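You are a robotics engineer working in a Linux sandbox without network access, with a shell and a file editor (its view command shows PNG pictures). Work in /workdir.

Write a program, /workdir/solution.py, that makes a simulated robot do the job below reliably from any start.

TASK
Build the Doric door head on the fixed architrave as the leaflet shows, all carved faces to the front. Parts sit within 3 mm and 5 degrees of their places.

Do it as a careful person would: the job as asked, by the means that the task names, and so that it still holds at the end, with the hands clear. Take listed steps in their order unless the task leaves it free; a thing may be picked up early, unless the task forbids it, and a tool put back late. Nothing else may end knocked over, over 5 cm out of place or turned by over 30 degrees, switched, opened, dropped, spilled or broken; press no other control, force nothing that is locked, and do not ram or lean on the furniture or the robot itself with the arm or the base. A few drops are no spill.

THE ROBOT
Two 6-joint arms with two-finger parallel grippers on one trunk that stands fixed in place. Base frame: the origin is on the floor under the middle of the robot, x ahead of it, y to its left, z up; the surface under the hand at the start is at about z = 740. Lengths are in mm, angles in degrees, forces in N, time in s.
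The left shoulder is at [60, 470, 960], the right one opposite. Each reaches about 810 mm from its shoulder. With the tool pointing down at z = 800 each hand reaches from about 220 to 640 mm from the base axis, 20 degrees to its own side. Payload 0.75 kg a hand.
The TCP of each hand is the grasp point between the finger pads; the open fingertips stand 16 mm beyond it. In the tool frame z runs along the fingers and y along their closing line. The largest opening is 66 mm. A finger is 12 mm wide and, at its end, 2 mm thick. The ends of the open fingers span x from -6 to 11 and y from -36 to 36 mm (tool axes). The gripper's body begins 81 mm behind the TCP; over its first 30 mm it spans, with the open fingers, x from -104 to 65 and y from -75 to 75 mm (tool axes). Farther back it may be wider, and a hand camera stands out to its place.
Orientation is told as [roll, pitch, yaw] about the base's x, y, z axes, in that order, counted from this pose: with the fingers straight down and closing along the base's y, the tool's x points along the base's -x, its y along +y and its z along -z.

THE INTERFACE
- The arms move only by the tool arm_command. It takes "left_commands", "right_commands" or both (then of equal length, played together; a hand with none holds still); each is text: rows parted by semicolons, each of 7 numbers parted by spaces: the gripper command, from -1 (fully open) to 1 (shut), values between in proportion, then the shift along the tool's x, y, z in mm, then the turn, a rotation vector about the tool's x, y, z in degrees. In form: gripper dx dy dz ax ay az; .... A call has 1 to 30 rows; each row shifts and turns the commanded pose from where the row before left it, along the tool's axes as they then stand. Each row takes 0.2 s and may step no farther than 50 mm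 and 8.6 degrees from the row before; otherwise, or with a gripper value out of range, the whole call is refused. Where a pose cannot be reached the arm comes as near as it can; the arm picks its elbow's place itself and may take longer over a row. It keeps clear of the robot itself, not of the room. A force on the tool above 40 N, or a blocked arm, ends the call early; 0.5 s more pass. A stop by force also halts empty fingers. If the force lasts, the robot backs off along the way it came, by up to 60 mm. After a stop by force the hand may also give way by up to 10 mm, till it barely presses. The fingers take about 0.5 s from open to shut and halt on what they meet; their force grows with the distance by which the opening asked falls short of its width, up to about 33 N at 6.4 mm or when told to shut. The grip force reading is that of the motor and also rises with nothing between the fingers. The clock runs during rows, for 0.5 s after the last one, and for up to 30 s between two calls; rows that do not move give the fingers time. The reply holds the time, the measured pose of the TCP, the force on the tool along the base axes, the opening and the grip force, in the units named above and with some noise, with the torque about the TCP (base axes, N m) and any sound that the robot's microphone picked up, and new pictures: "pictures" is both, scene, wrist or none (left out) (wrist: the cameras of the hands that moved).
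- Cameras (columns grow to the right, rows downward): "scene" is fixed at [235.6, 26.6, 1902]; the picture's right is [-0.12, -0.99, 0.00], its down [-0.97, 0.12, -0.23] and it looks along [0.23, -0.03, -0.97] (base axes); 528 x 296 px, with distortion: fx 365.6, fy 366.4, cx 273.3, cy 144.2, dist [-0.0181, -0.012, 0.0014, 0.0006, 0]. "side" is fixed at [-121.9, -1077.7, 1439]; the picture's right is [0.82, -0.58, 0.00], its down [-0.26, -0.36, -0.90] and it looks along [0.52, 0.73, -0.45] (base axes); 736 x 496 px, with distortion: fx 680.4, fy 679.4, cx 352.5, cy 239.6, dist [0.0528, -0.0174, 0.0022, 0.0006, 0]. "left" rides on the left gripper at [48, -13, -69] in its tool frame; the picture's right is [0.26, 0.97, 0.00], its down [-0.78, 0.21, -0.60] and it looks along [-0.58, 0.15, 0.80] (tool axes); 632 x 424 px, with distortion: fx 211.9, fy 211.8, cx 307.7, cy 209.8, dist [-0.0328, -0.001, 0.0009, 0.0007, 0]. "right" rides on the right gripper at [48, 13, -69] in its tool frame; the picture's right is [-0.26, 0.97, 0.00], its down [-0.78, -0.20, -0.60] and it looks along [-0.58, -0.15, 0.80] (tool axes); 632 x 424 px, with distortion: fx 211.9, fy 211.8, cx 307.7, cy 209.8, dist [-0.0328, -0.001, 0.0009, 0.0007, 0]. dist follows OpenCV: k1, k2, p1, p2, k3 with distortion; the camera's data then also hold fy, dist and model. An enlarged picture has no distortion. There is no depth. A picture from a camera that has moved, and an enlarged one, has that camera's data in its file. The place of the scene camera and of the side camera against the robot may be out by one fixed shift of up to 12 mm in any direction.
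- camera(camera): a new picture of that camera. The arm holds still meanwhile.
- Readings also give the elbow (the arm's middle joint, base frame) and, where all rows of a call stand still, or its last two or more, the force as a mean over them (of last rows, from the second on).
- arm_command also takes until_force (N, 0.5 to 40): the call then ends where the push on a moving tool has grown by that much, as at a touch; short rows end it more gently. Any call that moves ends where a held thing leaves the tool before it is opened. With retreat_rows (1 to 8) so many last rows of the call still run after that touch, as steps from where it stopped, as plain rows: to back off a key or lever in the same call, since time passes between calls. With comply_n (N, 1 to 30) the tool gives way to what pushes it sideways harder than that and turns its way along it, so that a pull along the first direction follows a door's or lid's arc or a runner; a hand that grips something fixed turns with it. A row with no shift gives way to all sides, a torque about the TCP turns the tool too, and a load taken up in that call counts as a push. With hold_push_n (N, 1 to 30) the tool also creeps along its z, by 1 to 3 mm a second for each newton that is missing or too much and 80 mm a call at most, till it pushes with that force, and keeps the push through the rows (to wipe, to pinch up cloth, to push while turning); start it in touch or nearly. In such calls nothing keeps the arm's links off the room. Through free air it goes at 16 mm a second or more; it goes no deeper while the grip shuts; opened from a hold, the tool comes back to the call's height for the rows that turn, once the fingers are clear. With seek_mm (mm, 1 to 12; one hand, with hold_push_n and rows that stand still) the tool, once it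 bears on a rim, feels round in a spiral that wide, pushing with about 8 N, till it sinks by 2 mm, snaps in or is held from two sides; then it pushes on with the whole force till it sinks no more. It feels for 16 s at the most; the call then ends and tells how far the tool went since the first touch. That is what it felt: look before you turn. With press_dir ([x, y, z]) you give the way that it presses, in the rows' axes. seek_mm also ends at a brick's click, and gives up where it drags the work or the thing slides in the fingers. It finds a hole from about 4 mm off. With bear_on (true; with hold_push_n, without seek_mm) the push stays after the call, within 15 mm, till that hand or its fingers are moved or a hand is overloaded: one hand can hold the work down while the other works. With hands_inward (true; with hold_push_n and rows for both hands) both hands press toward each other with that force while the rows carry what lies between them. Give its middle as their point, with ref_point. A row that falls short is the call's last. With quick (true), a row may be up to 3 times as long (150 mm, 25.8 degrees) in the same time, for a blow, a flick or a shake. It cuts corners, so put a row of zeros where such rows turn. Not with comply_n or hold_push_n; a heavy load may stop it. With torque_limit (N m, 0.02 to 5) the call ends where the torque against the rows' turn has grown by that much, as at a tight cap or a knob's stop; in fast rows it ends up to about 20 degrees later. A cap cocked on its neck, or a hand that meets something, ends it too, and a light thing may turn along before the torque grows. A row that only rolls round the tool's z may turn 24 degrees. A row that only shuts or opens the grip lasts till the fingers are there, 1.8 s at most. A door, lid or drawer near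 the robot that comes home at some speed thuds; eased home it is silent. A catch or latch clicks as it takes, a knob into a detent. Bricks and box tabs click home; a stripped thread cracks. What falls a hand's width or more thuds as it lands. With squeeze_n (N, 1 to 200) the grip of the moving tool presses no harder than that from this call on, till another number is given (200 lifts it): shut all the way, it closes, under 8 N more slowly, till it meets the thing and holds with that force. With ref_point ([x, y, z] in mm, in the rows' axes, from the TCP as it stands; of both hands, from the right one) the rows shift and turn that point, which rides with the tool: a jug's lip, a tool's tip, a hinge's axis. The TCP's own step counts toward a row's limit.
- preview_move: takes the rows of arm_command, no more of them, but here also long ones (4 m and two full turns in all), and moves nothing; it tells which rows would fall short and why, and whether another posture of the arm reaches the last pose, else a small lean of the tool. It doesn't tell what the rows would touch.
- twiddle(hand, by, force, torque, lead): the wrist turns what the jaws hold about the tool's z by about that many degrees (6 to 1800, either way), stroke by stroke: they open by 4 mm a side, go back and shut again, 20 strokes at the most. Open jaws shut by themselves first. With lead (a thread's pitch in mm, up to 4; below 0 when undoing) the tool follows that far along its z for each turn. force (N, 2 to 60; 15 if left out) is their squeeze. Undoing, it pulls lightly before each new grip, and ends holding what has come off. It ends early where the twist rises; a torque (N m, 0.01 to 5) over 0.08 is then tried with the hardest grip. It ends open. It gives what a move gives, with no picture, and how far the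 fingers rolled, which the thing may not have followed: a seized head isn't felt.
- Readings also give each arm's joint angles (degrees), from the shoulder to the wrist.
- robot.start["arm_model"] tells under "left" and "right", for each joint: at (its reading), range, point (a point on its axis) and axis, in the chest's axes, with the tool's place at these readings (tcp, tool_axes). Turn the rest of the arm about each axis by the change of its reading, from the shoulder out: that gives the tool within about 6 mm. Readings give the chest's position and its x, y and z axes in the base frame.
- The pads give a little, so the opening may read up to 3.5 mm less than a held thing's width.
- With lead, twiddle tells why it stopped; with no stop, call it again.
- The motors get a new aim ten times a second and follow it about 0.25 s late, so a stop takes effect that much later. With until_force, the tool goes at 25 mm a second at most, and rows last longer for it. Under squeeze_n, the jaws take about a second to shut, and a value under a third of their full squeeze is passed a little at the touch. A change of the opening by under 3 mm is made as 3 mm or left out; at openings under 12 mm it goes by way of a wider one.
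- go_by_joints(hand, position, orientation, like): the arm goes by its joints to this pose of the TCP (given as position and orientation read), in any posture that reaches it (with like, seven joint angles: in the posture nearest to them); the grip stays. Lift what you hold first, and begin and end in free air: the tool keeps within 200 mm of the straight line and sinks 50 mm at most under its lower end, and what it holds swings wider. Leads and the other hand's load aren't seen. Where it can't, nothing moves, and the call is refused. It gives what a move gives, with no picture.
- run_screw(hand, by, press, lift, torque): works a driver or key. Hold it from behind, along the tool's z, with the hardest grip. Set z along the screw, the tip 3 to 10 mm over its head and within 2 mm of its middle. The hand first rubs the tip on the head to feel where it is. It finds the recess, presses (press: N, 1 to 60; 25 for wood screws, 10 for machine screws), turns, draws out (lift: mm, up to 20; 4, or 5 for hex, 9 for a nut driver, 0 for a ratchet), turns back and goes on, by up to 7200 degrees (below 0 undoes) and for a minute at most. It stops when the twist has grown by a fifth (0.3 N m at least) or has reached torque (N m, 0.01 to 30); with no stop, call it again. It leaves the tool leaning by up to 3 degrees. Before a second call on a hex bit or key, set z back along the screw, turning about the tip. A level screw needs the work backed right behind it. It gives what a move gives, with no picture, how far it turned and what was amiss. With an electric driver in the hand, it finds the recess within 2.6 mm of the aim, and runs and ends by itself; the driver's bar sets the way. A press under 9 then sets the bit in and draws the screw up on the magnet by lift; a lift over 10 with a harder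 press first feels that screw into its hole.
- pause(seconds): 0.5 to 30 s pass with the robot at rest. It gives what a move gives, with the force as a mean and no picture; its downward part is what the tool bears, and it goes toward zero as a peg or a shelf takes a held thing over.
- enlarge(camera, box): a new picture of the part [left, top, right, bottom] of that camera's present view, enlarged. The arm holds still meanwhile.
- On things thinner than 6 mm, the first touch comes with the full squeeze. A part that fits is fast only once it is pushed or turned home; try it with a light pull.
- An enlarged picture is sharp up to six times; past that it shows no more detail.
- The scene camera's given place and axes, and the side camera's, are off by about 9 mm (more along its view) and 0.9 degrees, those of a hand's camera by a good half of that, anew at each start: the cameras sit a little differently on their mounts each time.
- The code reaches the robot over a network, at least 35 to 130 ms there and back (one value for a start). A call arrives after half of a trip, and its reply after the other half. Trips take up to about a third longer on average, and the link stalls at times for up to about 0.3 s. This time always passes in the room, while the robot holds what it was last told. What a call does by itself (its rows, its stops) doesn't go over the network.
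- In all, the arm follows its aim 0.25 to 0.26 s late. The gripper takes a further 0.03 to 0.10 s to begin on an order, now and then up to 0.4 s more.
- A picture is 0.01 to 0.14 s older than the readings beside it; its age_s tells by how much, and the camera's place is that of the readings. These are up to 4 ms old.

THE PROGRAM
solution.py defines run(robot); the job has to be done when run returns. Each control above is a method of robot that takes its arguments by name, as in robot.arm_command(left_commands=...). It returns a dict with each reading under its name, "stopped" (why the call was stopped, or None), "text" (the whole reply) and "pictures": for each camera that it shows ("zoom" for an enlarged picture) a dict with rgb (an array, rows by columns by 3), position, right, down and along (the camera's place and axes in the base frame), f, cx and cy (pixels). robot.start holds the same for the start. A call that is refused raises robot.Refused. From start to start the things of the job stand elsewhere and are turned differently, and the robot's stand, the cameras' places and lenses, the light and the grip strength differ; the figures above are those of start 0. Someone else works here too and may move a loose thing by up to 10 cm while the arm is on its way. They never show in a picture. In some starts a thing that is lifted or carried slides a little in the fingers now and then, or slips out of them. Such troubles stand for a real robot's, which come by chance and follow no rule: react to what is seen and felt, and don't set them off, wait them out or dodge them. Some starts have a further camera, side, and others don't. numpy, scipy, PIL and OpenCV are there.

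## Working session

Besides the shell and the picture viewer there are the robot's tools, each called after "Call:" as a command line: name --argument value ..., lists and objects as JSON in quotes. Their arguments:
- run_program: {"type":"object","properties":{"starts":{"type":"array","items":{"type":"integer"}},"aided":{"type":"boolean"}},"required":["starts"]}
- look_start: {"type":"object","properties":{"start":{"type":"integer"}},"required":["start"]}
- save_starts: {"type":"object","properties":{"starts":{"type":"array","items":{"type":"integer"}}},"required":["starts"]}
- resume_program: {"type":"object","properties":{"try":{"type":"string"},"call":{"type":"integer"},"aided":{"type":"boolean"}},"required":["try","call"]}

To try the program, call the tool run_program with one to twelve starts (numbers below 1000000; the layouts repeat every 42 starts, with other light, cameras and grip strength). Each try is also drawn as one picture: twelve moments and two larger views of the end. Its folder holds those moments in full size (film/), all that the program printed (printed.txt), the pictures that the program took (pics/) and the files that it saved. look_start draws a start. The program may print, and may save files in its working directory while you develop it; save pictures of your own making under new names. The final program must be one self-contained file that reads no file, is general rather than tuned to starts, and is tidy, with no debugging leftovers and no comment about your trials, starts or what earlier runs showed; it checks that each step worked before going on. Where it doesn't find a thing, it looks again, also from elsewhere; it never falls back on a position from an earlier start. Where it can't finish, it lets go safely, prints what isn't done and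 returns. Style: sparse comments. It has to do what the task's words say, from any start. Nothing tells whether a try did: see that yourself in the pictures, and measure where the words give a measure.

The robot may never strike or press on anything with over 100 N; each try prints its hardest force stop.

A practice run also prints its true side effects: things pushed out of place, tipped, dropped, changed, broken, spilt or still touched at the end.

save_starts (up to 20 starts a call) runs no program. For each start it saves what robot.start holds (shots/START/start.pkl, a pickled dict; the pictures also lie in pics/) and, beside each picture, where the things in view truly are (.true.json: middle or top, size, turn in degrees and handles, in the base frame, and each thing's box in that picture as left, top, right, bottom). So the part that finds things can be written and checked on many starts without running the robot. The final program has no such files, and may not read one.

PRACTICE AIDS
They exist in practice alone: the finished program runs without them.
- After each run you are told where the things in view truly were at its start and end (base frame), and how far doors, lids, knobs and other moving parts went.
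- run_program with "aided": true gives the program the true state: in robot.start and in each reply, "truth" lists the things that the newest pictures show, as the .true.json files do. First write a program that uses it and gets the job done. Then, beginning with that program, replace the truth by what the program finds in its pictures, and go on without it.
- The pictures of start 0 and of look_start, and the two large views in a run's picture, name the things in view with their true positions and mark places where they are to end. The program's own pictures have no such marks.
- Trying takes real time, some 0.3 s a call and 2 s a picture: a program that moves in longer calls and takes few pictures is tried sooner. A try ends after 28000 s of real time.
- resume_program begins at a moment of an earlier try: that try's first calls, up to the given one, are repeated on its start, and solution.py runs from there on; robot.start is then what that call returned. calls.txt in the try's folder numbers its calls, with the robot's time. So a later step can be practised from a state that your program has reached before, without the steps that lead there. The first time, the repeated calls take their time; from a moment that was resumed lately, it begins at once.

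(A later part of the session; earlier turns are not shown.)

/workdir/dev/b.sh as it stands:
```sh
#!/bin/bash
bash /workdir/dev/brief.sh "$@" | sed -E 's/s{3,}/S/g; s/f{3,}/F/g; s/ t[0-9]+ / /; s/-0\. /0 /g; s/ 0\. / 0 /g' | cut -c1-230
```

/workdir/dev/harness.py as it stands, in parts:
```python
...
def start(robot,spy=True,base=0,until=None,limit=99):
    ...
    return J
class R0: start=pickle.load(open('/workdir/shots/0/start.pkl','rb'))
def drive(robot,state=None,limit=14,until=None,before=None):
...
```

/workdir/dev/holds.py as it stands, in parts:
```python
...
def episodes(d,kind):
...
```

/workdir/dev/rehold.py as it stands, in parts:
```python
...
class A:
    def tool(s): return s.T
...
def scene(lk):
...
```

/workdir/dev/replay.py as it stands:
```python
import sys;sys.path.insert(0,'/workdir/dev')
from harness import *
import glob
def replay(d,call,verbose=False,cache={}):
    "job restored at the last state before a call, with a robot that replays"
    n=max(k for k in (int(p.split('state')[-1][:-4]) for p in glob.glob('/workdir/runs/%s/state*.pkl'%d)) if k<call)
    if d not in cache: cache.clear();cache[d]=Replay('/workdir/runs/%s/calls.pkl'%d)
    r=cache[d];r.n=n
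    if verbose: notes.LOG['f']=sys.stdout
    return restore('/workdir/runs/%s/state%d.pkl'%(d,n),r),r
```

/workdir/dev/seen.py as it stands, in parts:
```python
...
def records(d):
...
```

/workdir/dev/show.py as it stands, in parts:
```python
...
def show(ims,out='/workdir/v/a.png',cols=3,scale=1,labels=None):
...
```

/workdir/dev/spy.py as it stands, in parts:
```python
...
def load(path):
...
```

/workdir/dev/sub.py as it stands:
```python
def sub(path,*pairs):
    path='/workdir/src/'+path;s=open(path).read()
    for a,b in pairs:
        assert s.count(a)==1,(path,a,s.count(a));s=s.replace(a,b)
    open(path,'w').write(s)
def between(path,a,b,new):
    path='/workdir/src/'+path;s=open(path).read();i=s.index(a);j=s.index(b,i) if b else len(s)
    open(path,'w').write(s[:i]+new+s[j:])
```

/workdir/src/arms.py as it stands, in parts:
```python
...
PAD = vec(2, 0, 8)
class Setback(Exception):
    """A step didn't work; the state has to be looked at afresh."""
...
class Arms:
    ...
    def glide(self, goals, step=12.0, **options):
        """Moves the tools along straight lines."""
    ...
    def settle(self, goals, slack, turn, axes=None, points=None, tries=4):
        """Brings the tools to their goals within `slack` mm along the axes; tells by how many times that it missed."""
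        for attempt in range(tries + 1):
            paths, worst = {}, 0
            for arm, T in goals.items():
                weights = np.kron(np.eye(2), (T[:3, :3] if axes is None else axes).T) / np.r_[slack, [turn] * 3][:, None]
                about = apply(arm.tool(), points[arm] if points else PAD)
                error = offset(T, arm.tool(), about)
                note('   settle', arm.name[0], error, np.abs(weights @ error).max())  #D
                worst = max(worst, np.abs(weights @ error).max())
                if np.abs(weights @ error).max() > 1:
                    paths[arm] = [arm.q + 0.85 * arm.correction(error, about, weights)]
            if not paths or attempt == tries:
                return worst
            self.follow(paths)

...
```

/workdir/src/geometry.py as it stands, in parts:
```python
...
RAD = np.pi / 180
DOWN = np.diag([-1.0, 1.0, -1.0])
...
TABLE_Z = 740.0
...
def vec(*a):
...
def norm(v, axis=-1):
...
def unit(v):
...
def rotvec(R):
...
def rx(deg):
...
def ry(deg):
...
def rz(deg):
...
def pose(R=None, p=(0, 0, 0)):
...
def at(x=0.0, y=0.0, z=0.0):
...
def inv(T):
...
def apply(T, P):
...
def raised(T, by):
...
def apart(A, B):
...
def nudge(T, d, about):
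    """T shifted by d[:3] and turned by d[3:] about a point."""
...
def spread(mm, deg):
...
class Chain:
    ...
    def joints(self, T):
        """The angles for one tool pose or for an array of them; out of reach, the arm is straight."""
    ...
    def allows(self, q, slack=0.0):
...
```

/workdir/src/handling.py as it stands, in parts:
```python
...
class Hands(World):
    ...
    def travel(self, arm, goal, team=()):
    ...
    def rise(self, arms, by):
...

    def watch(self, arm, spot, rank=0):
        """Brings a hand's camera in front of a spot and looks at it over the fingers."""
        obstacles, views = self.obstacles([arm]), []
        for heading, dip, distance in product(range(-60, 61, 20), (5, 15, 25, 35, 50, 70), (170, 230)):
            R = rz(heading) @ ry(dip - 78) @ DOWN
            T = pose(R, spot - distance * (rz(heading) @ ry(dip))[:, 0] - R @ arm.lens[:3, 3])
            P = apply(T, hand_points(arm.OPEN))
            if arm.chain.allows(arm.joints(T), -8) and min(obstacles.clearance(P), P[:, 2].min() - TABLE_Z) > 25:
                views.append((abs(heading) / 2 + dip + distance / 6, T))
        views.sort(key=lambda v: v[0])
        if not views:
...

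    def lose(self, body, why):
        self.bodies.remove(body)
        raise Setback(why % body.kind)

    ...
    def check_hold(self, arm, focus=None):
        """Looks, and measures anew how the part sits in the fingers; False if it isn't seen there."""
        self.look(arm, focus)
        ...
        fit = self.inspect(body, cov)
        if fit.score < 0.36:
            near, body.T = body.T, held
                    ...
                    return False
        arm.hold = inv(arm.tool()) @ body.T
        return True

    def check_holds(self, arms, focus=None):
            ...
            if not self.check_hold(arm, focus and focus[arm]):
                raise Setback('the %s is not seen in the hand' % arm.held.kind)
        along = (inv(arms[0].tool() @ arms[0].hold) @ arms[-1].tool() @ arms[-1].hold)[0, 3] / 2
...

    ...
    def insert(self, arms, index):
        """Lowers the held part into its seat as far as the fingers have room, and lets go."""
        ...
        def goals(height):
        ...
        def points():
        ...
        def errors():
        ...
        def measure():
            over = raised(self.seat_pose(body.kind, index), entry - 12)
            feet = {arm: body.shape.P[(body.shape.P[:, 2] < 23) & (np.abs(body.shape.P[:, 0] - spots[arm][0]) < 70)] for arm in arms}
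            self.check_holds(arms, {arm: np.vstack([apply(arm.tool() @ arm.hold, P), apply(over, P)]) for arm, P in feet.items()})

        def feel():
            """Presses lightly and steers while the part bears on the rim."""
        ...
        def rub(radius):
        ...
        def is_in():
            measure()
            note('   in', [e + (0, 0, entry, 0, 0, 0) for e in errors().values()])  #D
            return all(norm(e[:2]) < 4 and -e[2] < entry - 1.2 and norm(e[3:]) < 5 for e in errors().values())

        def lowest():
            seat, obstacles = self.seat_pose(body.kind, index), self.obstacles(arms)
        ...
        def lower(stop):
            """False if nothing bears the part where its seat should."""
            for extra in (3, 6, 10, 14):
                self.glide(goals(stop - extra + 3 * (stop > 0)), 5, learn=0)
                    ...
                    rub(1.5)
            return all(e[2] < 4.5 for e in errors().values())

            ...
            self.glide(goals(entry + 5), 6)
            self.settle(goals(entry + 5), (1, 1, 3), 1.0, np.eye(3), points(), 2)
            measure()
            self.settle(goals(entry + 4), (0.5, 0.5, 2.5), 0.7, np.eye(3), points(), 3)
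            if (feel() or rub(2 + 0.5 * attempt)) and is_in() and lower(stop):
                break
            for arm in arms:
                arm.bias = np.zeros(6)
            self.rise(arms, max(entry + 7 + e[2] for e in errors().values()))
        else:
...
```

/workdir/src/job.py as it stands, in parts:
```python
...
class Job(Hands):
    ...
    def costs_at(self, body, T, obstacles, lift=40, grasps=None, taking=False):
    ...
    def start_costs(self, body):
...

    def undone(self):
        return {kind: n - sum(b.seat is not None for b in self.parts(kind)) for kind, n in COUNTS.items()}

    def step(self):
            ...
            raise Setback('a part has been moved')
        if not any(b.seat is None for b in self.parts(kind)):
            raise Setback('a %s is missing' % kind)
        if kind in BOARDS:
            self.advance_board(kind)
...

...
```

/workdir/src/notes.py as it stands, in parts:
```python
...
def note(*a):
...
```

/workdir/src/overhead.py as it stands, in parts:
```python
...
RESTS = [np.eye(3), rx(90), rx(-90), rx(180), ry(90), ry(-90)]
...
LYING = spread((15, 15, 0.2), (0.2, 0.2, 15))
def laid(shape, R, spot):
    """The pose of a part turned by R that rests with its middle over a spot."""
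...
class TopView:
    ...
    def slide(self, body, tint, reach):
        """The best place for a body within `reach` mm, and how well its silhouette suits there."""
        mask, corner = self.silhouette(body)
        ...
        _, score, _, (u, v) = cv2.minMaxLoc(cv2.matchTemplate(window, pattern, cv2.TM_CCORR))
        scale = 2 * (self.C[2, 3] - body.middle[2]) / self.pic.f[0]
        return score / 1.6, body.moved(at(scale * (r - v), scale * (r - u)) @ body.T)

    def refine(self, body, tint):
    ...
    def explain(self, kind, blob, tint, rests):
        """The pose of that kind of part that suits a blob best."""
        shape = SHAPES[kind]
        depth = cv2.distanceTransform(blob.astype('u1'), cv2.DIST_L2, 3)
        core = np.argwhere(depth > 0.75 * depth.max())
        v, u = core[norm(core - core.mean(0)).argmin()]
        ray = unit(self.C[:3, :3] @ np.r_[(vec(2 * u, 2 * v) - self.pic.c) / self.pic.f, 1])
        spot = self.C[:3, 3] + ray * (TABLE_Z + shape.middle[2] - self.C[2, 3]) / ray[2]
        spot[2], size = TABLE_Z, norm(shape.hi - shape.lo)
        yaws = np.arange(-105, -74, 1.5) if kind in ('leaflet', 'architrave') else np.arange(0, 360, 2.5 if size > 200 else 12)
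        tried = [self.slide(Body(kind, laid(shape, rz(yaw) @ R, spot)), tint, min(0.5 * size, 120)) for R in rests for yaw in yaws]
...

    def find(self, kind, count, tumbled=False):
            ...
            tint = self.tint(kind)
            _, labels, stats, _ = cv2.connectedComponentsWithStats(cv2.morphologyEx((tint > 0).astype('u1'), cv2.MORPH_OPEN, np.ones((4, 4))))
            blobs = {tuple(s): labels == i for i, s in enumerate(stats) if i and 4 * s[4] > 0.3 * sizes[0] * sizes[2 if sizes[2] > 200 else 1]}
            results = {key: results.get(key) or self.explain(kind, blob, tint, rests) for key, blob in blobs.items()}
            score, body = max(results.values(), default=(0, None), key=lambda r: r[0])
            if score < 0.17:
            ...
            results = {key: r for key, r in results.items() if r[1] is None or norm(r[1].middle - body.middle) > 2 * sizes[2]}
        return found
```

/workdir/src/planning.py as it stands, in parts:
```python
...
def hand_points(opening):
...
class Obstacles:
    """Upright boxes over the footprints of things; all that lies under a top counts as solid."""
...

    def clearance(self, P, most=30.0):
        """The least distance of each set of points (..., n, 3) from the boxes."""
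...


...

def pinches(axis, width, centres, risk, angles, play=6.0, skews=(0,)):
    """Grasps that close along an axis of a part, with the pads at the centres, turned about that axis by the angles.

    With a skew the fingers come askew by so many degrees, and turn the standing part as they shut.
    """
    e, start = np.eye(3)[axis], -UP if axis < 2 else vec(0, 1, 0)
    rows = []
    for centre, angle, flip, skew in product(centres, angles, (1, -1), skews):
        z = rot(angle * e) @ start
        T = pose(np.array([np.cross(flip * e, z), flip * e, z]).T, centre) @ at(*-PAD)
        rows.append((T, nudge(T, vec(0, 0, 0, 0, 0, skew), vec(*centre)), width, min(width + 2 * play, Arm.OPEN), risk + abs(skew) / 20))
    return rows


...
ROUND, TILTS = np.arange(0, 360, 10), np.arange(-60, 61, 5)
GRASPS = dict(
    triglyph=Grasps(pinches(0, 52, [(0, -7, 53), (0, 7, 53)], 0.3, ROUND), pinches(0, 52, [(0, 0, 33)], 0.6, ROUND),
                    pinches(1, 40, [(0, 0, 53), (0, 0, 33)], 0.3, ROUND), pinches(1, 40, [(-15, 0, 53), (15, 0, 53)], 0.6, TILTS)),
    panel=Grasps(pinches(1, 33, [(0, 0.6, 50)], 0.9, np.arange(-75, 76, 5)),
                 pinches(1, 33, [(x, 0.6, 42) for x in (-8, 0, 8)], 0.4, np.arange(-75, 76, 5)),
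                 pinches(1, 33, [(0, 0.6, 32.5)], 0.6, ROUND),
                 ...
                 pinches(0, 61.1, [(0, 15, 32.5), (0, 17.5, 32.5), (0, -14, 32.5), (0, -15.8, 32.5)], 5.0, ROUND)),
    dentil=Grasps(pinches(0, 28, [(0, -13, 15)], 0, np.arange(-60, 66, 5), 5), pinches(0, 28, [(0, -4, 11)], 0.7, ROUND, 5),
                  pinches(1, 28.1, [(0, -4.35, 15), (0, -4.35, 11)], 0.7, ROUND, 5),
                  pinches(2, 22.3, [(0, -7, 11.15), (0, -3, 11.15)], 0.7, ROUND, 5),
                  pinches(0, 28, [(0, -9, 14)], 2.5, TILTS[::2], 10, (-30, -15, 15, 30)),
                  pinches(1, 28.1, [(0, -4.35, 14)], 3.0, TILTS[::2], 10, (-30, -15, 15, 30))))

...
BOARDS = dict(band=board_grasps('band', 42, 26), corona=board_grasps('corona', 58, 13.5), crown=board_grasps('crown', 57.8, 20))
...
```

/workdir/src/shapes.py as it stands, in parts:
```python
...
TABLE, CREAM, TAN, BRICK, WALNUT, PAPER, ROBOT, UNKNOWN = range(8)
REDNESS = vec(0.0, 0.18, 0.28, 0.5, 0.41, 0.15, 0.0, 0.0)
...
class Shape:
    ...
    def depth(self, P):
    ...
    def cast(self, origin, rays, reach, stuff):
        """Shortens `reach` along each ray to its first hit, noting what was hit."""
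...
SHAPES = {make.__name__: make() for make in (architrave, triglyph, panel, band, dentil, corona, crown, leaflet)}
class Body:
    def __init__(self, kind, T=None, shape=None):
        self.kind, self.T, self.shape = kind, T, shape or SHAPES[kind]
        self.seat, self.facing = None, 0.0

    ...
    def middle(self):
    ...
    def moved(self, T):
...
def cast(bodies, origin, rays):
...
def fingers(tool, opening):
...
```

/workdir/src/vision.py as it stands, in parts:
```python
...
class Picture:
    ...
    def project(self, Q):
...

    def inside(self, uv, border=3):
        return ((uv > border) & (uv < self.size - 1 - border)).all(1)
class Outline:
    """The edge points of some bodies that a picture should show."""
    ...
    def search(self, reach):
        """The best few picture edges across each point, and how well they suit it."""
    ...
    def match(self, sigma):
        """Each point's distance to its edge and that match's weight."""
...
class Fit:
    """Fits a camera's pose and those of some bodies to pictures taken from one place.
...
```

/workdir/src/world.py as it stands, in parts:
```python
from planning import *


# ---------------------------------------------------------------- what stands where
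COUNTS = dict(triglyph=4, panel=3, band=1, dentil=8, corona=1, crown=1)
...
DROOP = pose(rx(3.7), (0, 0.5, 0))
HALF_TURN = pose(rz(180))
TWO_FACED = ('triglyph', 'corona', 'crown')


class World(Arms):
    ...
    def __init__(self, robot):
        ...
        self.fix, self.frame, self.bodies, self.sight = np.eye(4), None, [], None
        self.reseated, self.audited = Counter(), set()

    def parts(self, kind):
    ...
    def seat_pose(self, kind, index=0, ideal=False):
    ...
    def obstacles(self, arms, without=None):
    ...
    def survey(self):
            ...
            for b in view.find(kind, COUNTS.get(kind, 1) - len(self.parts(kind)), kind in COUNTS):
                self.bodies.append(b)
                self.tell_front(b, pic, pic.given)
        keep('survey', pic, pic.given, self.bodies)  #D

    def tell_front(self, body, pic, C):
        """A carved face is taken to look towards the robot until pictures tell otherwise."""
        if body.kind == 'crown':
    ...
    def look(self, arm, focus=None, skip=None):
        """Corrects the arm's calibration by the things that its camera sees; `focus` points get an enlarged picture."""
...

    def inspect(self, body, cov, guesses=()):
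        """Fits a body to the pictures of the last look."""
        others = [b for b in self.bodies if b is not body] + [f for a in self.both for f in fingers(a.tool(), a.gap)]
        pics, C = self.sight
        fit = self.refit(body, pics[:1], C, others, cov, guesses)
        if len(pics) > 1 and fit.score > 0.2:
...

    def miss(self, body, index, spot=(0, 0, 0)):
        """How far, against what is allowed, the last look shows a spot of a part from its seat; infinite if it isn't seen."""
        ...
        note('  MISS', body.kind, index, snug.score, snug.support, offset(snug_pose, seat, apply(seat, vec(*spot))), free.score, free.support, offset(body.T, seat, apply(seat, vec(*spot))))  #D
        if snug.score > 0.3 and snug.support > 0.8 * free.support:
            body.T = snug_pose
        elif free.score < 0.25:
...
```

```bash
cd /workdir; python - <<'E'
import sys;sys.path.insert(0,'dev')
from sub import *
sub('world.py',("""        if snug.score > 0.3 and snug.support > 0.8 * free.support:
            body.T = snug_pose""","""        if snug.score > 0.27 and (snug.support > 0.8 * free.support or body.T[2, 3] < seat[2, 3] + 0.5):
            body.T = snug_pose"""),
("    def inspect(self, body, cov, guesses=()):",'''    def surroundings(self, body):
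        return [b for b in self.bodies if b is not body] + [f for a in self.both for f in fingers(a.tool(), a.gap)]

    def likeliest(self, body, guesses, count=10):
        """Those of many rough poses that suit the last look best, each drawn to the edges there."""
        (pic, *_), C = self.sight
        others = [b for b in self.surroundings(body) if b.kind == 'finger' or b.shape.depth(apply(inv(b.T), body.middle)) < 60]

        def support(T):
            outline = Outline(pic, C, [body.moved(T)], others, 6.0, 100)
            if len(outline.who) < 10:
                return 0
            outline.search(12)
            outline.match(5)
            return (outline.fit - 0.25).sum()

        rough = [body.moved(T) for T in sorted(guesses, key=support)[-2 * count:]]
        fits = [Fit([pic], C, None, [b], {b: (b.T, self.loose_cov)}, others, (6, 4, 3, 2), 100) for b in rough]
        return [fit.bodies[0].T for fit in sorted(fits, key=lambda f: f.support)[-3:]]

    def inspect(self, body, cov, guesses=()):'''.replace('self.loose_cov','cov').replace('guesses, count=10','guesses, cov, count=10')),
("""        others = [b for b in self.bodies if b is not body] + [f for a in self.both for f in fingers(a.tool(), a.gap)]
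        pics, C = self.sight
""","""        others, (pics, C) = self.surroundings(body), self.sight
"""))
between('handling.py',"        if fit.score < 0.36:","        arm.hold = inv(arm.tool()) @ body.T","""        if fit.score < 0.42:
            near, body.T = body.T, held
            down = unit(-arm.tool()[2, :3] * (1, 0, 1))
            slides = [nudge(held, R @ np.r_[ry(90) @ down * across + down * along, 0, turn, 0], pad) for along, across, turn in
                      product(range(-5, min(int(body.shape.hi[2] / 2), 30) + 1, 5), range(-10, 11, 5), range(-36, 37, 12))]
            slid = self.inspect(body, cov, self.likeliest(body, slides, 3 * cov))
            if slid.score < max(1.15 * fit.score, 0.3) or slid.support < 1.4 * fit.support:
                body.T = near
                if fit.score < 0.23:
                    return False
""")
E
cat > dev/slidetest.py <<'E'
import sys;sys.path.insert(0,'/workdir/dev')
from rehold import *
rng=np.random.default_rng(1)
for d in sys.argv[2:]:
    R={s['n']:s for s in records(d) if s['tag']=='look'}
    for kind in sys.argv[1].split():
      res=[];t=time.time()
      for e in episodes(d,kind):
        for s in e[:2]:
            J,a=scene(R[s['n']]);a.hold=inv(a.T)@a.held.T;J.check_hold(a);true=a.held.T;pad=apply(a.T,PAD);Rr=np.kron(np.eye(2),a.T[:3,:3]);down=unit(-a.T[2,:3]*(1,0,1))
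            al,ac,tu=rng.uniform(0,min(a.held.shape.hi[2]/2.5,25)),rng.uniform(-5,5),rng.uniform(-25,25)
            a.held.T=nudge(true,Rr@np.r_[-down*al+ry(90)@down*ac,0,0,0],pad);a.held.T=nudge(a.held.T,Rr@vec(0,0,0,0,tu,0),pad);a.hold=inv(a.T)@a.held.T
            ok=J.check_hold(a);mm,deg=apart(a.held.T,true);res.append('.' if ok and mm<2 and deg<2.5 else 'n' if not ok else ' X%d(%.0f,%.0f) '%(s['n'],mm,deg))
      print(d,kind,''.join(res),'%.1fs'%((time.time()-t)/max(len(res),1)))
E
python dev/slidetest.py "triglyph panel dentil" 022_start11 022_start9 022_start10; python dev/rehold.py panel 022_start8 022_start7
```

```text
022_start11 triglyph ............ 2.0s
022_start11 panel ...... X296(4,5) . 1.6s
022_start11 dentil .. X430(1,3) . X476(8,2)  X479(5,17)  X502(2,8)  X505(6,9) ....... X623(7,5) . X653(2,6) .. 0.9s
022_start9 triglyph ............... 1.4s
022_start9 panel ........ 1.3s
022_start9 dentil  X431(2,4) ... X483(1,4) ... X534(5,17)  X537(3,7)  X561(7,24)  X564(4,7)  X643(2,7)  X646(2,7)  X672(6,19)  X675(10,14)  0.8s
022_start10 triglyph ............ 1.3s
022_start10 panel ........ 1.5s
022_start10 dentil .. X417(2,4) .. X451(17,13) . X477(1,4) . X503(2,3)  X526(3,5)  X529(7,9)  X553(3,10)  X556(8,13)  X576(2,7) . 0.7s
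t8 233 r  -0 [0.8 -0.2 -0.0|0]58 [0.6 -0.3 -0.2|0]61 [0.6 -0.3 -0.2|0]60 [0.6 -0.4 -0.2|0]60
t8 258 r  -0 [-2.4 -0.7 -1.2|-0]56 [-2.1 -0.9 -1.0|-1]58 [-2.1 -0.9 -1.0|-1]59 [-2.4 -0.7 -1.5|-0]59
t8 288 r  -0 [1.0 -0.2 -0.2|0]57 [1.0 -0.2 -0.1|0]54
t8 306 l   0 [6.5 1.0 -25.2|2]16/65 [6.8 0.9 -25.6|2]56 [16.1 -2.8 -18.7|-1]44 [31.7 -3.1 -19.1|-1]19/52
t8 351 l   0 [-0.2 1.1 -0.6|1]54 [-1.1 0.8 -2.8|0]58 [-1.1 0.8 -2.8|0]60 [-1.2 0.9 -3.0|0]58
t7 194 r   0 [0.6 -0.3 -0.2|-0]46 [0.3 -0.6 -0.6|-0]49 [0.3 -0.5 -0.7|-0]50 [0.2 -0.5 -1.1|-0]48
t7 224 r   0 [-5.9 -0.6 -0.1|-1]52 [-6.2 -0.8 -0.1|-0]52 [-6.2 -0.8 -0.1|-0]53 [-8.9 -0.2 0.7|0]49
t7 289 r   0 [0.7 -0.1 1.0|0]57 [-13.7 -1.3 9.1|-2]8/39 [-14.1 -1.0 9.8|-1]48
t7 329 r   0 [-0.1 0.2 0.1|1]55 [-14.9 0.1 11.6|1]9/31 [-14.8 0.1 11.7|0]43
t7 367 r  -0 [0.2 -0.2 -0.1|0]47 [0.4 -0.7 -0.4|0]53 [0.4 -0.8 -0.3|0]51 [0.4 -0.7 -0.6|0]43
```

```bash
cd /workdir; python - <<'E'
import sys;sys.path.insert(0,'dev')
from sub import *
sub('handling.py',("if fit.score < 0.42:","if fit.score < 0.46:"),("if slid.score < max(1.15 * fit.score, 0.3) or slid.support < 1.4 * fit.support:","if slid.score < max(fit.score, 0.3) or slid.support < 1.2 * fit.support:"),
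("range(-36, 37, 12))]","range(-36, 37, 9))]"))
E
python dev/slidetest.py "dentil" 022_start11 022_start9 022_start10 & python dev/rehold.py dentil 022_start11 022_start9 > /tmp/o.txt; wait; cat /tmp/o.txt
```

```text
022_start11 dentil .... X476(24,1)  X479(3,6)  X502(3,11)  X505(5,11) ... X567(11,33) ... X623(1,3)  X650(2,7)  X653(1,3) .. 1.2s
022_start9 dentil ........ X534(5,16)  X537(2,3)  X561(4,11) . X643(2,5)  X646(1,4) . X675(6,12)  1.2s
022_start10 dentil ..... X451(5,3) . X477(1,4) . X503(6,17)  X526(22,4)  X529(3,10) . X556(8,14)  X576(12,19) . 1.1s
11 403 r  20 [0.2 0.2 -0.7|0]46 [0.1 0.1 -0.4|0]46/46 [0.1 0.2 -0.4|0]46 [0.1 0.2 -0.4|0]48
11 430 l  20 [-0.1 0.9 -0.1|-0]37/39 [-0.3 1.1 -0.3|-1]48 [-0.3 1.0 -0.2|-1]50 [-0.4 1.1 -0.2|-1]52
11 476 l  45 [0.1 -0.4 1.3|4]40/43 [-0.2 1.0 -0.8|0]53 [-0.1 0.7 -0.8|0]47 [-0.0 0.5 -0.8|-0]47
11 502 r  50 [0.1 -2.0 -0.3|-1]45/52 [0.1 -3.5 -0.4|-0]40/45 [0.1 -2.6 0.3|0]46/51
11 536 r   5 [-0.0 -0.3 -0.7|0]48 [-0.3 -0.3 -0.5|0]41/41 [-0.3 -0.2 -0.5|-0]45/45 [-0.3 -0.3 -0.4|-0]43/43
11 564 r  35 [0.0 0.3 -1.1|-0]42/43 [-0.0 -0.0 -0.8|-0]34/41 [-0.1 -0.3 -0.7|-0]35/38 [-0.1 -0.3 -0.7|-0]33/47
11 590 r  30 [-0.1 -0.1 -0.5|0]37/37 [-0.3 -0.3 -0.4|0]37/37 [-0.2 -0.3 -0.4|0]38/48 [-0.2 -0.4 -0.3|0]36/35
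11 620 l  25 [-0.0 0.3 -0.5|0]44/44 [-0.1 -0.6 -2.9|-4]49 [-0.1 -1.7 -3.2|-8]34/35 [-0.1 -1.7 -3.3|-8]38/38
11 650 l  55 [-0.2 0.2 0.6|-0]60 [-0.2 -8.4 -2.5|-8]37/52 [-0.0 1.1 -0.7|-2]55 [-0.1 1.1 -0.3|-1]57
11 698 l  30 [0.0 -0.4 1.4|0]31/33 [0.2 -1.3 1.7|-1]32/33 [0.2 -1.2 1.6|-1]34/34 [0.3 -0.1 2.1|3]35/43
t9 431 r  20 [0.6 -0.2 -0.5|0]39/40 [0.7 -0.2 -0.5|-0]51 [0.7 -0.3 -0.4|-0]50 [0.7 -0.3 -0.3|-0]52
t9 455 l  20 [0.5 0.6 -0.2|0]45/46 [0.5 0.2 0.1|-0]56 [0.5 0.1 0.2|-0]54 [0.5 0.2 0.1|0]57
t9 483 r  20 [0.6 0.4 -0.7|0]40/41 [0.6 0.2 -0.4|0]47 [0.6 0.2 -0.3|0]48 [0.6 0.2 -0.3|0]50
t9 512 l  25 [0.3 0.6 0.2|0]41/41 [0.3 0.4 0.3|-0]47 [0.2 0.5 0.2|-0]46 [0.2 0.4 0.3|-0]50
t9 534 l  50 [0.5 -0.5 1.5|-1]44/68 [0.3 0.3 2.2|2]52 [0.3 0.4 1.2|0]55 [0.2 0.4 1.2|0]53
t9 561 r  45 [0.4 0.2 -0.2|0]39/51 [0.4 -0.1 -0.0|0]45/55 [0.3 -0.5 0.1|0]41/40 [0.3 0.1 1.3|3]41/29 [0.4 0.7 1.3|3]44/30 [0.1 3.2 -5.7|-11]27/37
t9 643 l  55 [0.2 -0.1 0.5|-1]64 [0.2 -0.4 0.9|1]55 [0.2 0.2 0.8|1]54 [0.3 0.2 0.8|1]59
t9 672 r  40 [0.3 -0.7 0.1|1]40/57 [0.5 -0.6 0.1|0]45/49 [0.5 -0.8 0.2|0]40/38 [0.4 -0.9 0.2|0]41/39
```

```bash
cd /workdir; python - <<'E'
import sys;sys.path.insert(0,'dev')
from sub import *
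sub('handling.py',("if fit.score < 0.46:","if fit.score < 0.42:"),("slid.support < 1.2 * fit.support:","slid.support < 1.4 * fit.support:"),
("""        arm.hold = inv(arm.tool()) @ body.T
        return True
""","""        arm.hold = inv(arm.tool()) @ body.T
        # a dentil shows too little of itself to be steered after a long slide
        mm, deg = apart(held, body.T)
        return body.kind != 'dentil' or (mm < 6 and deg < 10)
"""),
("False if it isn't seen there.","False if that stays in doubt."),("'the %s is not seen in the hand'","'the %s does not sit well in the hand'"),
("""            note('   in', [e + (0, 0, entry, 0, 0, 0) for e in errors().values()])  #D
            return all(norm(e[:2]) < 4 and -e[2] < entry - 1.2 and norm(e[3:]) < 5 for e in errors().values())
""","""            note('   in', [e + (0, 0, entry, 0, 0, 0) for e in errors().values()])  #D
            reach = 33 * RAD * (body.kind == 'panel')
            return all(norm(e[:2]) < 4 and reach * abs(e[3]) - e[2] < entry - 1 and norm(e[3:]) < 5 for e in errors().values())
"""),
("""            \"\"\"False if nothing bears the part where its seat should.\"\"\"
""","""            \"\"\"False if the part goes astray on the way, or nothing bears it where its seat should.\"\"\"
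            if entry - stop > 30:
                self.glide(goals(entry - 12), 4, learn=0)
                if not is_in():
                    return False
"""),
("            return all(e[2] < 4.5 for e in errors().values())","            return is_in() and all(e[2] < 4.5 for e in errors().values())"),
("""            self.settle(goals(entry + 5), (1, 1, 3), 1.0, np.eye(3), points(), 2)
            measure()
            self.settle(goals(entry + 4), (0.5, 0.5, 2.5), 0.7, np.eye(3), points(), 3)
            if (feel() or rub(2 + 0.5 * attempt)) and is_in() and lower(stop):
                break
""","""            free = np.isfinite(self.settle(goals(entry + 5), (1, 1, 3), 1.0, np.eye(3), points(), 2))
            measure()
            free = free and np.isfinite(self.settle(goals(entry + 4), (0.5, 0.5, 2.5), 0.7, np.eye(3), points(), 3))
            if free and (feel() or rub(2 + 0.5 * attempt)) and is_in() and lower(stop):
                break
"""),
("self.rise(arms, max(entry + 7 + e[2] for e in errors().values()))","self.rise(arms, max(entry + 7 + e[2] for e in errors().values()) if free else 12)\n            measure()"),
("""            over = raised(self.seat_pose(body.kind, index), entry - 12)
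""","""            over = raised(self.seat_pose(body.kind, index), entry - 12)
"""))
sub('arms.py',("""                worst = max(worst, np.abs(weights @ error).max())
""","""                if attempt and norm(error[:3]) > 8:
                    return np.inf
                worst = max(worst, np.abs(weights @ error).max())
"""),('''"""Brings the tools to their goals within `slack` mm along the axes; tells by how many times that it missed."""''','''"""Brings the tools to their goals within `slack` mm along the axes.

        Tells by how many times that it missed; infinite if something is in the way.
        """'''))
E
grep -n "rise(arms, max(entry" -B3 -A6 src/handling.py; bash dev/b.sh 022_start7 | tail -22
```

```text
285-                break
286-            for arm in arms:
287-                arm.bias = np.zeros(6)
288:            self.rise(arms, max(entry + 7 + e[2] for e in errors().values()) if free else 12)
289-            measure()
290-        else:
291-            raise Setback('the %s does not go in' % body.kind)
292-        self.let_go(arms)
293-        misses = []
294-        for arm in arms:
411 t657
     !! SETBACK 412 no grasp is found for a panel
428 t657
     !! SETBACK 429 no grasp is found for a panel
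445 t657
     !! SETBACK 446 no grasp is found for a panel
462 t657
     !! SETBACK 463 no grasp is found for a panel
479 t657
     !! SETBACK 480 no grasp is found for a panel
496 t657
     !! SETBACK 497 no grasp is found for a panel
513 t657
     !! SETBACK 514 no grasp is found for a panel
530 t657
     !! SETBACK 531 no grasp is found for a panel
547 t657
     !! SETBACK 548 no grasp is found for a panel
564 t657
     !! SETBACK 565 no grasp is found for a panel
     !! DONE stopped
565 t657
```

```bash
cd /workdir; bash dev/b.sh 022_start9 | tail -32 | head -14; ls runs/022_start9 | grep -E "state|survey" | tr '\n' ' '; grep -h "left the tool\|slipped" runs/0{18,19,20,21,22}*/log.txt | cut -c1-90
```

```text
475 dentil r33/28 INS6/0 SFd [d6 0.42 0.9 -0.7 -1.7 0 -1. -0.8]
503 dentil l35/28 INS0/0 Sffd [d0 0.33 1. -0.3 -1.5 -0.1 -1.1 -0.2]
527 dentil l45/28 INS3/0 SFd [d3 0.43 0.9 -0.8 0.1 -1.1 -3.3 -0.6]
553 dentil r43/28 INS4/0 SFr INS4/0 Sffddrd INS4/0 Sffddrd [d4 0.14 0 0 0. 0 0. 0.] [d4 0.19 0 0 0 0 0. 0.] [d4 0.17 0 0. 0 0. 0 0.]
     !! SETBACK 619 the dentil is not seen in its seat
     found dentil 0.27 [236.2 -60.2 751.1] [ 129.6 -125.    0 ]
636 dentil l47/28 INS2/0 SFd [d2 0.39 0.2 -0.1 0.2 -1. -2.9 -0.1]
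664 dentil r41/28 INS4/0 Sffd [d4 0.42 1.8 0.5 -1.4 0.6 -1.4 0.1] [d4 0.4 1.2 0.6 -2.2 1. 2.8 -0.1] [d4 0.34 0.1 0.2 0.2 0.6 -3.1 -0.5]
695 t1025
     !! SETBACK 696 no grasp is found for a dentil
713 t1046
     !! SETBACK 714 no grasp is found for a dentil
728 t1046
     !! SETBACK 729 no grasp is found for a dentil
state116.pkl state144.pkl state147.pkl state163.pkl state179.pkl state207.pkl state224.pkl state251.pkl state279.pkl state311.pkl state330.pkl state360.pkl state368.pkl state386.pkl state423.pkl state447.pkl state475.pkl state49.pkl state503.pkl state527.pkl state553.pkl state636.pkl state664.pkl state69.pkl state695.pkl state713.pkl state728.pkl state743.pkl state758.pkl state773.pkl state788.pkl state803.pkl state818.pkl state833.pkl state848.pkl state849.pkl state90.pkl survey144.jpg survey18.jpg survey636.jpg survey69.jpg survey713.jpg survey728.jpg survey743.jpg survey758.jpg survey773.jpg survey788.jpg survey803.jpg survey818.jpg survey833.jpg survey848.jpg SETBACK 280 a move was stopped: stopped in row 6 (right hand): the held thing left the too
SETBACK 308 a move was stopped: stopped in row 6 (right hand): the held thing left the too
SETBACK 336 a move was stopped: stopped in row 30 (right hand): the held thing left the to
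arms.Setback: a move was stopped: stopped in row 4 (right hand): the held thing left the t
SETBACK 97 a move was stopped: stopped in row 6 (right hand): the held thing left the tool
SETBACK 768 a move was stopped: stopped in row 6 (left hand): the held thing left the tool
SETBACK 804 in row 22 (left hand): the held thing left the tool; the commanded pose is now
SETBACK 123 in row 8 (left hand): the held thing left the tool; the commanded pose is now 
SETBACK 124 in row 4 (right hand): the held thing left the tool; the commanded pose is now
```

```bash
cd /workdir; cat > /tmp/c7.py <<'E'
import sys;sys.path.insert(0,'/workdir/dev')
from replay import *
from show import show
J,r=replay('022_start9',730)
b=[b for b in J.parts('dentil') if b.seat is None][0];print(b.middle,rotvec(b.T[:3,:3]),[a.x[12:18] for a in J.both])
print(J.start_costs(b).min(1));G=GRASPS['dentil']
print(J.costs_at(b,b.T,Obstacles([]),taking=True).min(1))
print(J.obstacles(J.both,b).boxes[:3])
im=cv2.imread('/workdir/runs/022_start9/survey728.jpg')[600:,400:1000,::-1]
s=pickle.load(open('/workdir/shots/0/start.pkl','rb'))
show([im,s['pictures']['side']['rgb'][150:450,:600]],cols=1)
E
python /tmp/c7.py
```

```text
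[235.9 -60.2 750.8] [ 129.6 -125.    -0. ] [array([ 28.3, -14.1,   1.8,  -0.1,   0. ,  -0.4]), array([  9.5, -12.9,   0.3,   0.1,   0.1,  -0.5])]
[inf inf]
[1.7 1.7]
[[ 742.1 -409.4   11.5  210.     1.     0.1  771.8]
 [ 761.1 -406.9   11.6  210.     1.     0.1  803.5]
 [ 780.  -404.4   11.6  210.     1.     0.1  835.2]]
```

View /workdir/v/a.png

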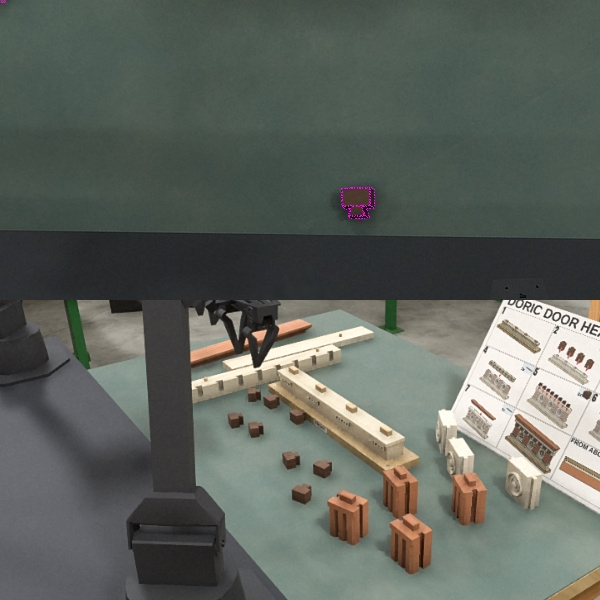

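```bash
cd /workdir; python - <<'E'
import sys;sys.path.insert(0,'dev')
from sub import *
sub('vision.py',("    def inside(self, uv, border=3):","""    def rays(self, uv):
        flat = cv2.undistortPoints(((uv - self.c) / self.f).reshape(-1, 1, 2), np.eye(3), self.dist)[:, 0]
        return unit(np.c_[flat, np.ones(len(flat))])

    def inside(self, uv, border=3):"""))
sub('shapes.py',("        self.seat, self.facing = None, 0.0","        self.seat, self.facing, self.doubtful = None, 0.0, False"))
sub('overhead.py',
("""        scale = 2 * (self.C[2, 3] - body.middle[2]) / self.pic.f[0]
        return score / 1.6, body.moved(at(scale * (r - v), scale * (r - u)) @ body.T)
""","""        middle = body.middle
        spot = self.spot(self.pic.project(apply(inv(self.C), middle[None]))[0] + 2 * vec(u - r, v - r), middle[2])
        return score / 1.6, body.moved(at(*(spot - middle)) @ body.T)

    def spot(self, uv, z):
        ray = self.C[:3, :3] @ self.pic.rays(uv)[0]
        return self.C[:3, 3] + ray * (z - self.C[2, 3]) / ray[2]

    def blobs(self, tint, area):
        \"\"\"The patches of a tint that cover more than so many pixels, each with a pixel deep inside it.\"\"\"
        _, labels, stats, _ = cv2.connectedComponentsWithStats(cv2.morphologyEx((tint > 0).astype('u1'), cv2.MORPH_OPEN, np.ones((4, 4))))
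        for i in np.argsort(-stats[1:, 4]) + 1:
            if 4 * stats[i, 4] > area:
                depth = cv2.distanceTransform((labels == i).astype('u1'), cv2.DIST_L2, 3)
                core = np.argwhere(depth > 0.75 * depth.max())
                yield tuple(stats[i]), 2.0 * core[norm(core - core.mean(0)).argmin(), ::-1]
"""),
("""        depth = cv2.distanceTransform(blob.astype('u1'), cv2.DIST_L2, 3)
        core = np.argwhere(depth > 0.75 * depth.max())
        v, u = core[norm(core - core.mean(0)).argmin()]
        ray = unit(self.C[:3, :3] @ np.r_[(vec(2 * u, 2 * v) - self.pic.c) / self.pic.f, 1])
        spot = self.C[:3, 3] + ray * (TABLE_Z + shape.middle[2] - self.C[2, 3]) / ray[2]
        spot[2], size = TABLE_Z, norm(shape.hi - shape.lo)
""","""        spot, size = np.r_[self.spot(blob, TABLE_Z + shape.middle[2])[:2], TABLE_Z], norm(shape.hi - shape.lo)
"""),
("""            _, labels, stats, _ = cv2.connectedComponentsWithStats(cv2.morphologyEx((tint > 0).astype('u1'), cv2.MORPH_OPEN, np.ones((4, 4))))
            blobs = {tuple(s): labels == i for i, s in enumerate(stats) if i and 4 * s[4] > 0.3 * sizes[0] * sizes[2 if sizes[2] > 200 else 1]}
            results = {key: results.get(key) or self.explain(kind, blob, tint, rests) for key, blob in blobs.items()}
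""","""            blobs = self.blobs(tint, 0.3 * sizes[0] * sizes[2 if sizes[2] > 200 else 1])
            results = {key: results.get(key) or self.explain(kind, blob, tint, rests) for key, blob in blobs}
"""),
("within `reach` mm,","within `reach` pixels,"),
("""        return found
""","""        return found


class CloseView(TopView):
    \"\"\"The same for a hand's picture, in which a stray part may also be seen against the known ones.\"\"\"

    def __init__(self, pic, C, known):
        self.pic, self.C = pic, C
        red = cv2.resize(pic.red, None, fx=0.5, fy=0.5, interpolation=cv2.INTER_AREA)
        uv = 2.0 * np.argwhere(np.ones(red.shape))[:, ::-1] + 0.5
        self.stuff = cast(known, C[:3, 3], pic.rays(uv) @ C[:3, :3].T)[1].reshape(red.shape)
        self.red = red - np.median(np.append(red[self.stuff == TABLE], 0))

    def tint(self, kind):
        own, behind = REDNESS[SHAPES[kind].stuff[0]], REDNESS[self.stuff]
        self.spare = cv2.erode(((self.stuff < PAPER) & (np.abs(own - behind) > 0.15)).astype('f4'), np.ones((3, 3)))
        unlike = np.clip((np.abs(self.red - behind) - np.where(self.stuff == TABLE, 0, 0.14)) / 0.03, -1, 1)
        return np.minimum(super().tint(kind), unlike * self.spare).astype('f4')
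"""))
sub('planning.py',("def pinches(axis, width, centres, risk, angles, play=6.0, skews=(0,)):","def pinches(axis, width, centres, risk, angles, play=6.0, skews=(0,), backs=(0,)):"),
("turn the standing part as they shut.\n","turn the standing part as they shut; `backs` make the grip\n    shallower by so many mm.\n"),
("for centre, angle, flip, skew in product(centres, angles, (1, -1), skews):","for centre, angle, flip, skew, back in product(centres, angles, (1, -1), skews, backs):"),
("centre) @ at(*-PAD)","centre - back * z) @ at(*-PAD)"),("risk + abs(skew) / 20))","risk + abs(skew) / 20 + back / 3))"),
("pinches(0, 28, [(0, -4, 11)], 0.7, ROUND, 5),","pinches(0, 28, [(0, -9, 11.5)], 0.7, ROUND, 5, backs=(0, 4)),"),
("pinches(1, 28.1, [(0, -4.35, 15), (0, -4.35, 11)], 0.7, ROUND, 5),","pinches(1, 27.7, [(0, -4.05, 15), (0, -4.05, 11.5)], 0.7, ROUND, 5, backs=(0, 4)),"),
("pinches(2, 22.3, [(0, -7, 11.15), (0, -3, 11.15)], 0.7, ROUND, 5),","pinches(2, 23, [(0, -7, 11.5), (0, -3, 11.5)], 0.7, ROUND, 5, backs=(0, 4)),"),
("pinches(1, 28.1, [(0, -4.35, 14)], 3.0","pinches(1, 27.7, [(0, -4.05, 14)], 3.0"),
("""    def clearance(self, P, most=30.0):""","""    def landings(self, shape, turns, start, ray):
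        \"\"\"For each turn, the pose in which a part that comes along a ray first bears on something.\"\"\"
        P = (shape.P[::len(shape.P) // 50] - shape.middle) @ turns.transpose(0, 2, 1)
        way = np.zeros(len(turns))
        for _ in range(16):
            X = P + (start + way[:, None] * ray)[:, None]
            way += np.maximum(np.minimum(self.clearance(X) + 2, (TABLE_Z - X[..., 2].min(1)) / ray[2]), 0)
        return [pose(R, start + t * ray - R @ shape.middle) for R, t in zip(turns, way)]

    def clearance(self, P, most=30.0):"""))
sub('world.py',("""                self.bodies.append(b)
                self.tell_front(b, pic, pic.given)""","""                self.bodies.append(b)
                b.doubtful = True
                self.tell_front(b, pic, pic.given)"""),
("b.shape.depth(apply(inv(b.T), body.middle)) < 60]","b.shape.depth(apply(inv(b.T), body.middle)) < 60]"),
("    def miss(self, body",'''    def locate(self, kind):
        """A small part of this kind that the last look shows where none is known, however it lies; or None."""
        (pic, *_), C = self.sight
        body, eye = Body(kind), C[:3, 3]
        view, obstacles = CloseView(pic, C, self.surroundings(body)), Obstacles(self.bodies)
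        tint = view.tint(kind)
        for _, blob in list(view.blobs(tint, 0.15 * np.prod(np.sort(body.shape.hi - body.shape.lo)[:2])))[:3]:
            ray = C[:3, :3] @ pic.rays(blob)[0]
            if ray[2] < -0.25:
                poses = obstacles.landings(body.shape, TURNS, eye + 90 * ray, ray)
                tried = sorted((view.slide(body.moved(T), tint, body.shape.hi[2] * 0.7) for T in poses), key=lambda t: -t[0])
                body.T = tried[0][1].T
                guesses = self.likeliest(body, [b.T for _, b in tried[:250]], spread(5, 10), 20)
                score = self.inspect(body, spread(3, 5), guesses).score
                note('  locate', kind, blob, tried[0][0], score, body.middle, body.T[2, :3] * 10)  #D
                if score > 0.33 and view.slide(body, tint, 3)[0] > 0.15:
                    return body
        return None

    def miss(self, body'''),
("HALF_TURN = pose(rz(180))\n","HALF_TURN = pose(rz(180))\nTURNS = np.array([rz(yaw) @ R for R in RESTS for yaw in range(0, 360, 12)] + list(Rotation.random(2000, 0).as_matrix()))\n"),
("from planning import *\n","from planning import *\nfrom scipy.spatial.transform import Rotation\n"))
sub('handling.py',("def watch(self, arm, spot, rank=0):","def watch(self, arm, spot, rank=0, slant=0):"),("looks at it over the fingers.","points it there, dipping by about the slant."),
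("views.append((abs(heading) / 2 + dip + distance / 6, T))","views.append((abs(heading) / 2 + abs(dip - slant) + distance / 6, T))"))
sub('job.py',("    def undone(self):",'''    def look_over(self, spot, rank=0, skip=None):
        """Looks down at a spot with the nearer hand or else the other; False if neither has a view."""
        for arm in sorted(self.both, key=lambda arm: -arm.side * spot[1]):
            views = self.views(arm, spot, 50)
            if views:
                self.travel(arm, views[7 * rank % len(views)])
                self.look(arm, skip=skip)
                return True
        return False

    def examine(self, body):
        """Takes a close look at a part that has come to lie somewhere new, for it may lean on something."""
        body.doubtful, flat = False, body.T
        if not self.look_over(body.middle, skip=body) or self.inspect(body, LYING).score > 0.4:
            return
        if body.kind in BOARDS:
            leans = [laid(body.shape, flat[:3, :3] @ ry(a) @ rx(b), np.r_[body.middle[:2], TABLE_Z])
                     for a, b in product(range(-24, 25, 2), range(-40, 41, 10))]
            self.inspect(body, spread(4, 3), self.likeliest(body, leans, spread(6, 5)))
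        else:
            self.bodies.remove(body)
            self.bodies.append(self.locate(body.kind) or body)

    def search(self, kind):
        """Looks for a missing part with the hands' cameras: along the work first, then over the table."""
        top = max(apply(b.T, b.shape.corners)[:, 2].max() for b in self.bodies if b is self.frame or b.seat is not None)
        spots = [apply(self.frame.T, vec(x, y, z)) for y, z in ((0, top - TABLE_Z), (-50, 20)) for x in (-120, 120)]
        spots += [vec(x, y, TABLE_Z) for x, y in ((280, -150), (280, 150), *product((420, 680), (-380, 380)))]
        self.searches += 1
        for spot in spots if kind not in BOARDS else ():
            body = self.look_over(spot, self.searches - 1) and self.locate(kind)
            if body:
                return self.bodies.append(body)
        raise Setback('a %s is missing' % kind)

    def undone(self):'''),
("""        if not any(b.seat is None for b in self.parts(kind)):
            raise Setback('a %s is missing' % kind)
""","""        if len(self.parts(kind)) < COUNTS[kind]:
            return self.search(kind)
        for body in self.bodies:
            if body.doubtful:
                return self.examine(body)
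"""))
sub('world.py',("self.reseated, self.audited = Counter(), set()","self.reseated, self.audited, self.searches = Counter(), set(), 0"),("                b.doubtful = True\n","                b.doubtful = kind in COUNTS\n"))
between('handling.py',"    def watch(self","    def lose(",'''    def views(self, arm, spot, slant):
        """Tool poses from which the hand's camera sees a spot over the fingers, those first that dip by about the slant."""
        obstacles, views = self.obstacles([arm]), []
        for heading, dip, distance in product(range(-100, 101, 20), (5, 15, 25, 35, 50, 70), (170, 230)):
            R = rz(heading) @ ry(dip - 78) @ DOWN
            T = pose(R, spot - distance * (rz(heading) @ ry(dip))[:, 0] - R @ arm.lens[:3, 3])
            P = apply(T, hand_points(arm.OPEN))
            if arm.chain.allows(arm.joints(T), -8) and min(obstacles.clearance(P), P[:, 2].min() - TABLE_Z) > 25:
                views.append((abs(heading) / 2 + abs(dip - slant) + distance / 6, T))
        return [T for _, T in sorted(views, key=lambda v: v[0])]

    def watch(self, arm, spot, rank=0):
        views = self.views(arm, spot, 0)
        if not views:
            raise Setback('the %s hand has no view' % arm.name)
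        self.travel(arm, views[7 * rank % len(views)])

''')
E
grep -n "perched" src/*.py | cut -c1-170; python /tmp/c7.py; cat dev/surveys.py | head -40
```

```text
src/handling.py:96:        flat = np.abs(body.T[2, :3]).max() > 0.999 and not body.perched
src/job.py:55:        loose = [b for b in loose if b.perched] or loose
src/shapes.py:176:    def perched(self):
src/world.py:89:            if b.perched or b.kind not in COUNTS:
src/world.py:91:        for b in [b for kind in TINTS if kind in COUNTS for b in self.parts(kind) if not b.perched]:
[235.9 -60.2 750.8] [ 129.6 -125.    -0. ] [array([ 28.3, -14.1,   1.8,  -0.1,   0. ,  -0.4]), array([  9.5, -12.9,   0.3,   0.1,   0.1,  -0.5])]
[3.2 3.3]
[1.7 1.7]
[[ 742.1 -409.4   11.5  210.     1.     0.1  771.8]
 [ 761.1 -406.9   11.6  210.     1.     0.1  803.5]
 [ 780.  -404.4   11.6  210.     1.     0.1  835.2]]
import sys;sys.path.insert(0,'/workdir/dev')
from harness import *
import io
for d in sys.argv[1:]:
    r=Replay('/workdir/runs/%s/calls.pkl'%d);J=Job(r);r.seek('camera');f=notes.LOG['f']=io.StringIO();t=time.time()
    J.first_survey();print(d,round(time.time()-t,1),{k:len(J.parts(k)) for k in COUNTS},[l.strip() for l in f.getvalue().split('\n') if 'facing c' in l or 'refit c' in l],[(k,round(rotvec(J.parts(k)[0].T[:3,:3])[2],1)) for k in('architrave','band','corona','crown')])
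    pickle.dump([(b.kind,b.T) for b in J.bodies],open('/workdir/runs/%s/bodies.pkl'%d,'wb'))
```

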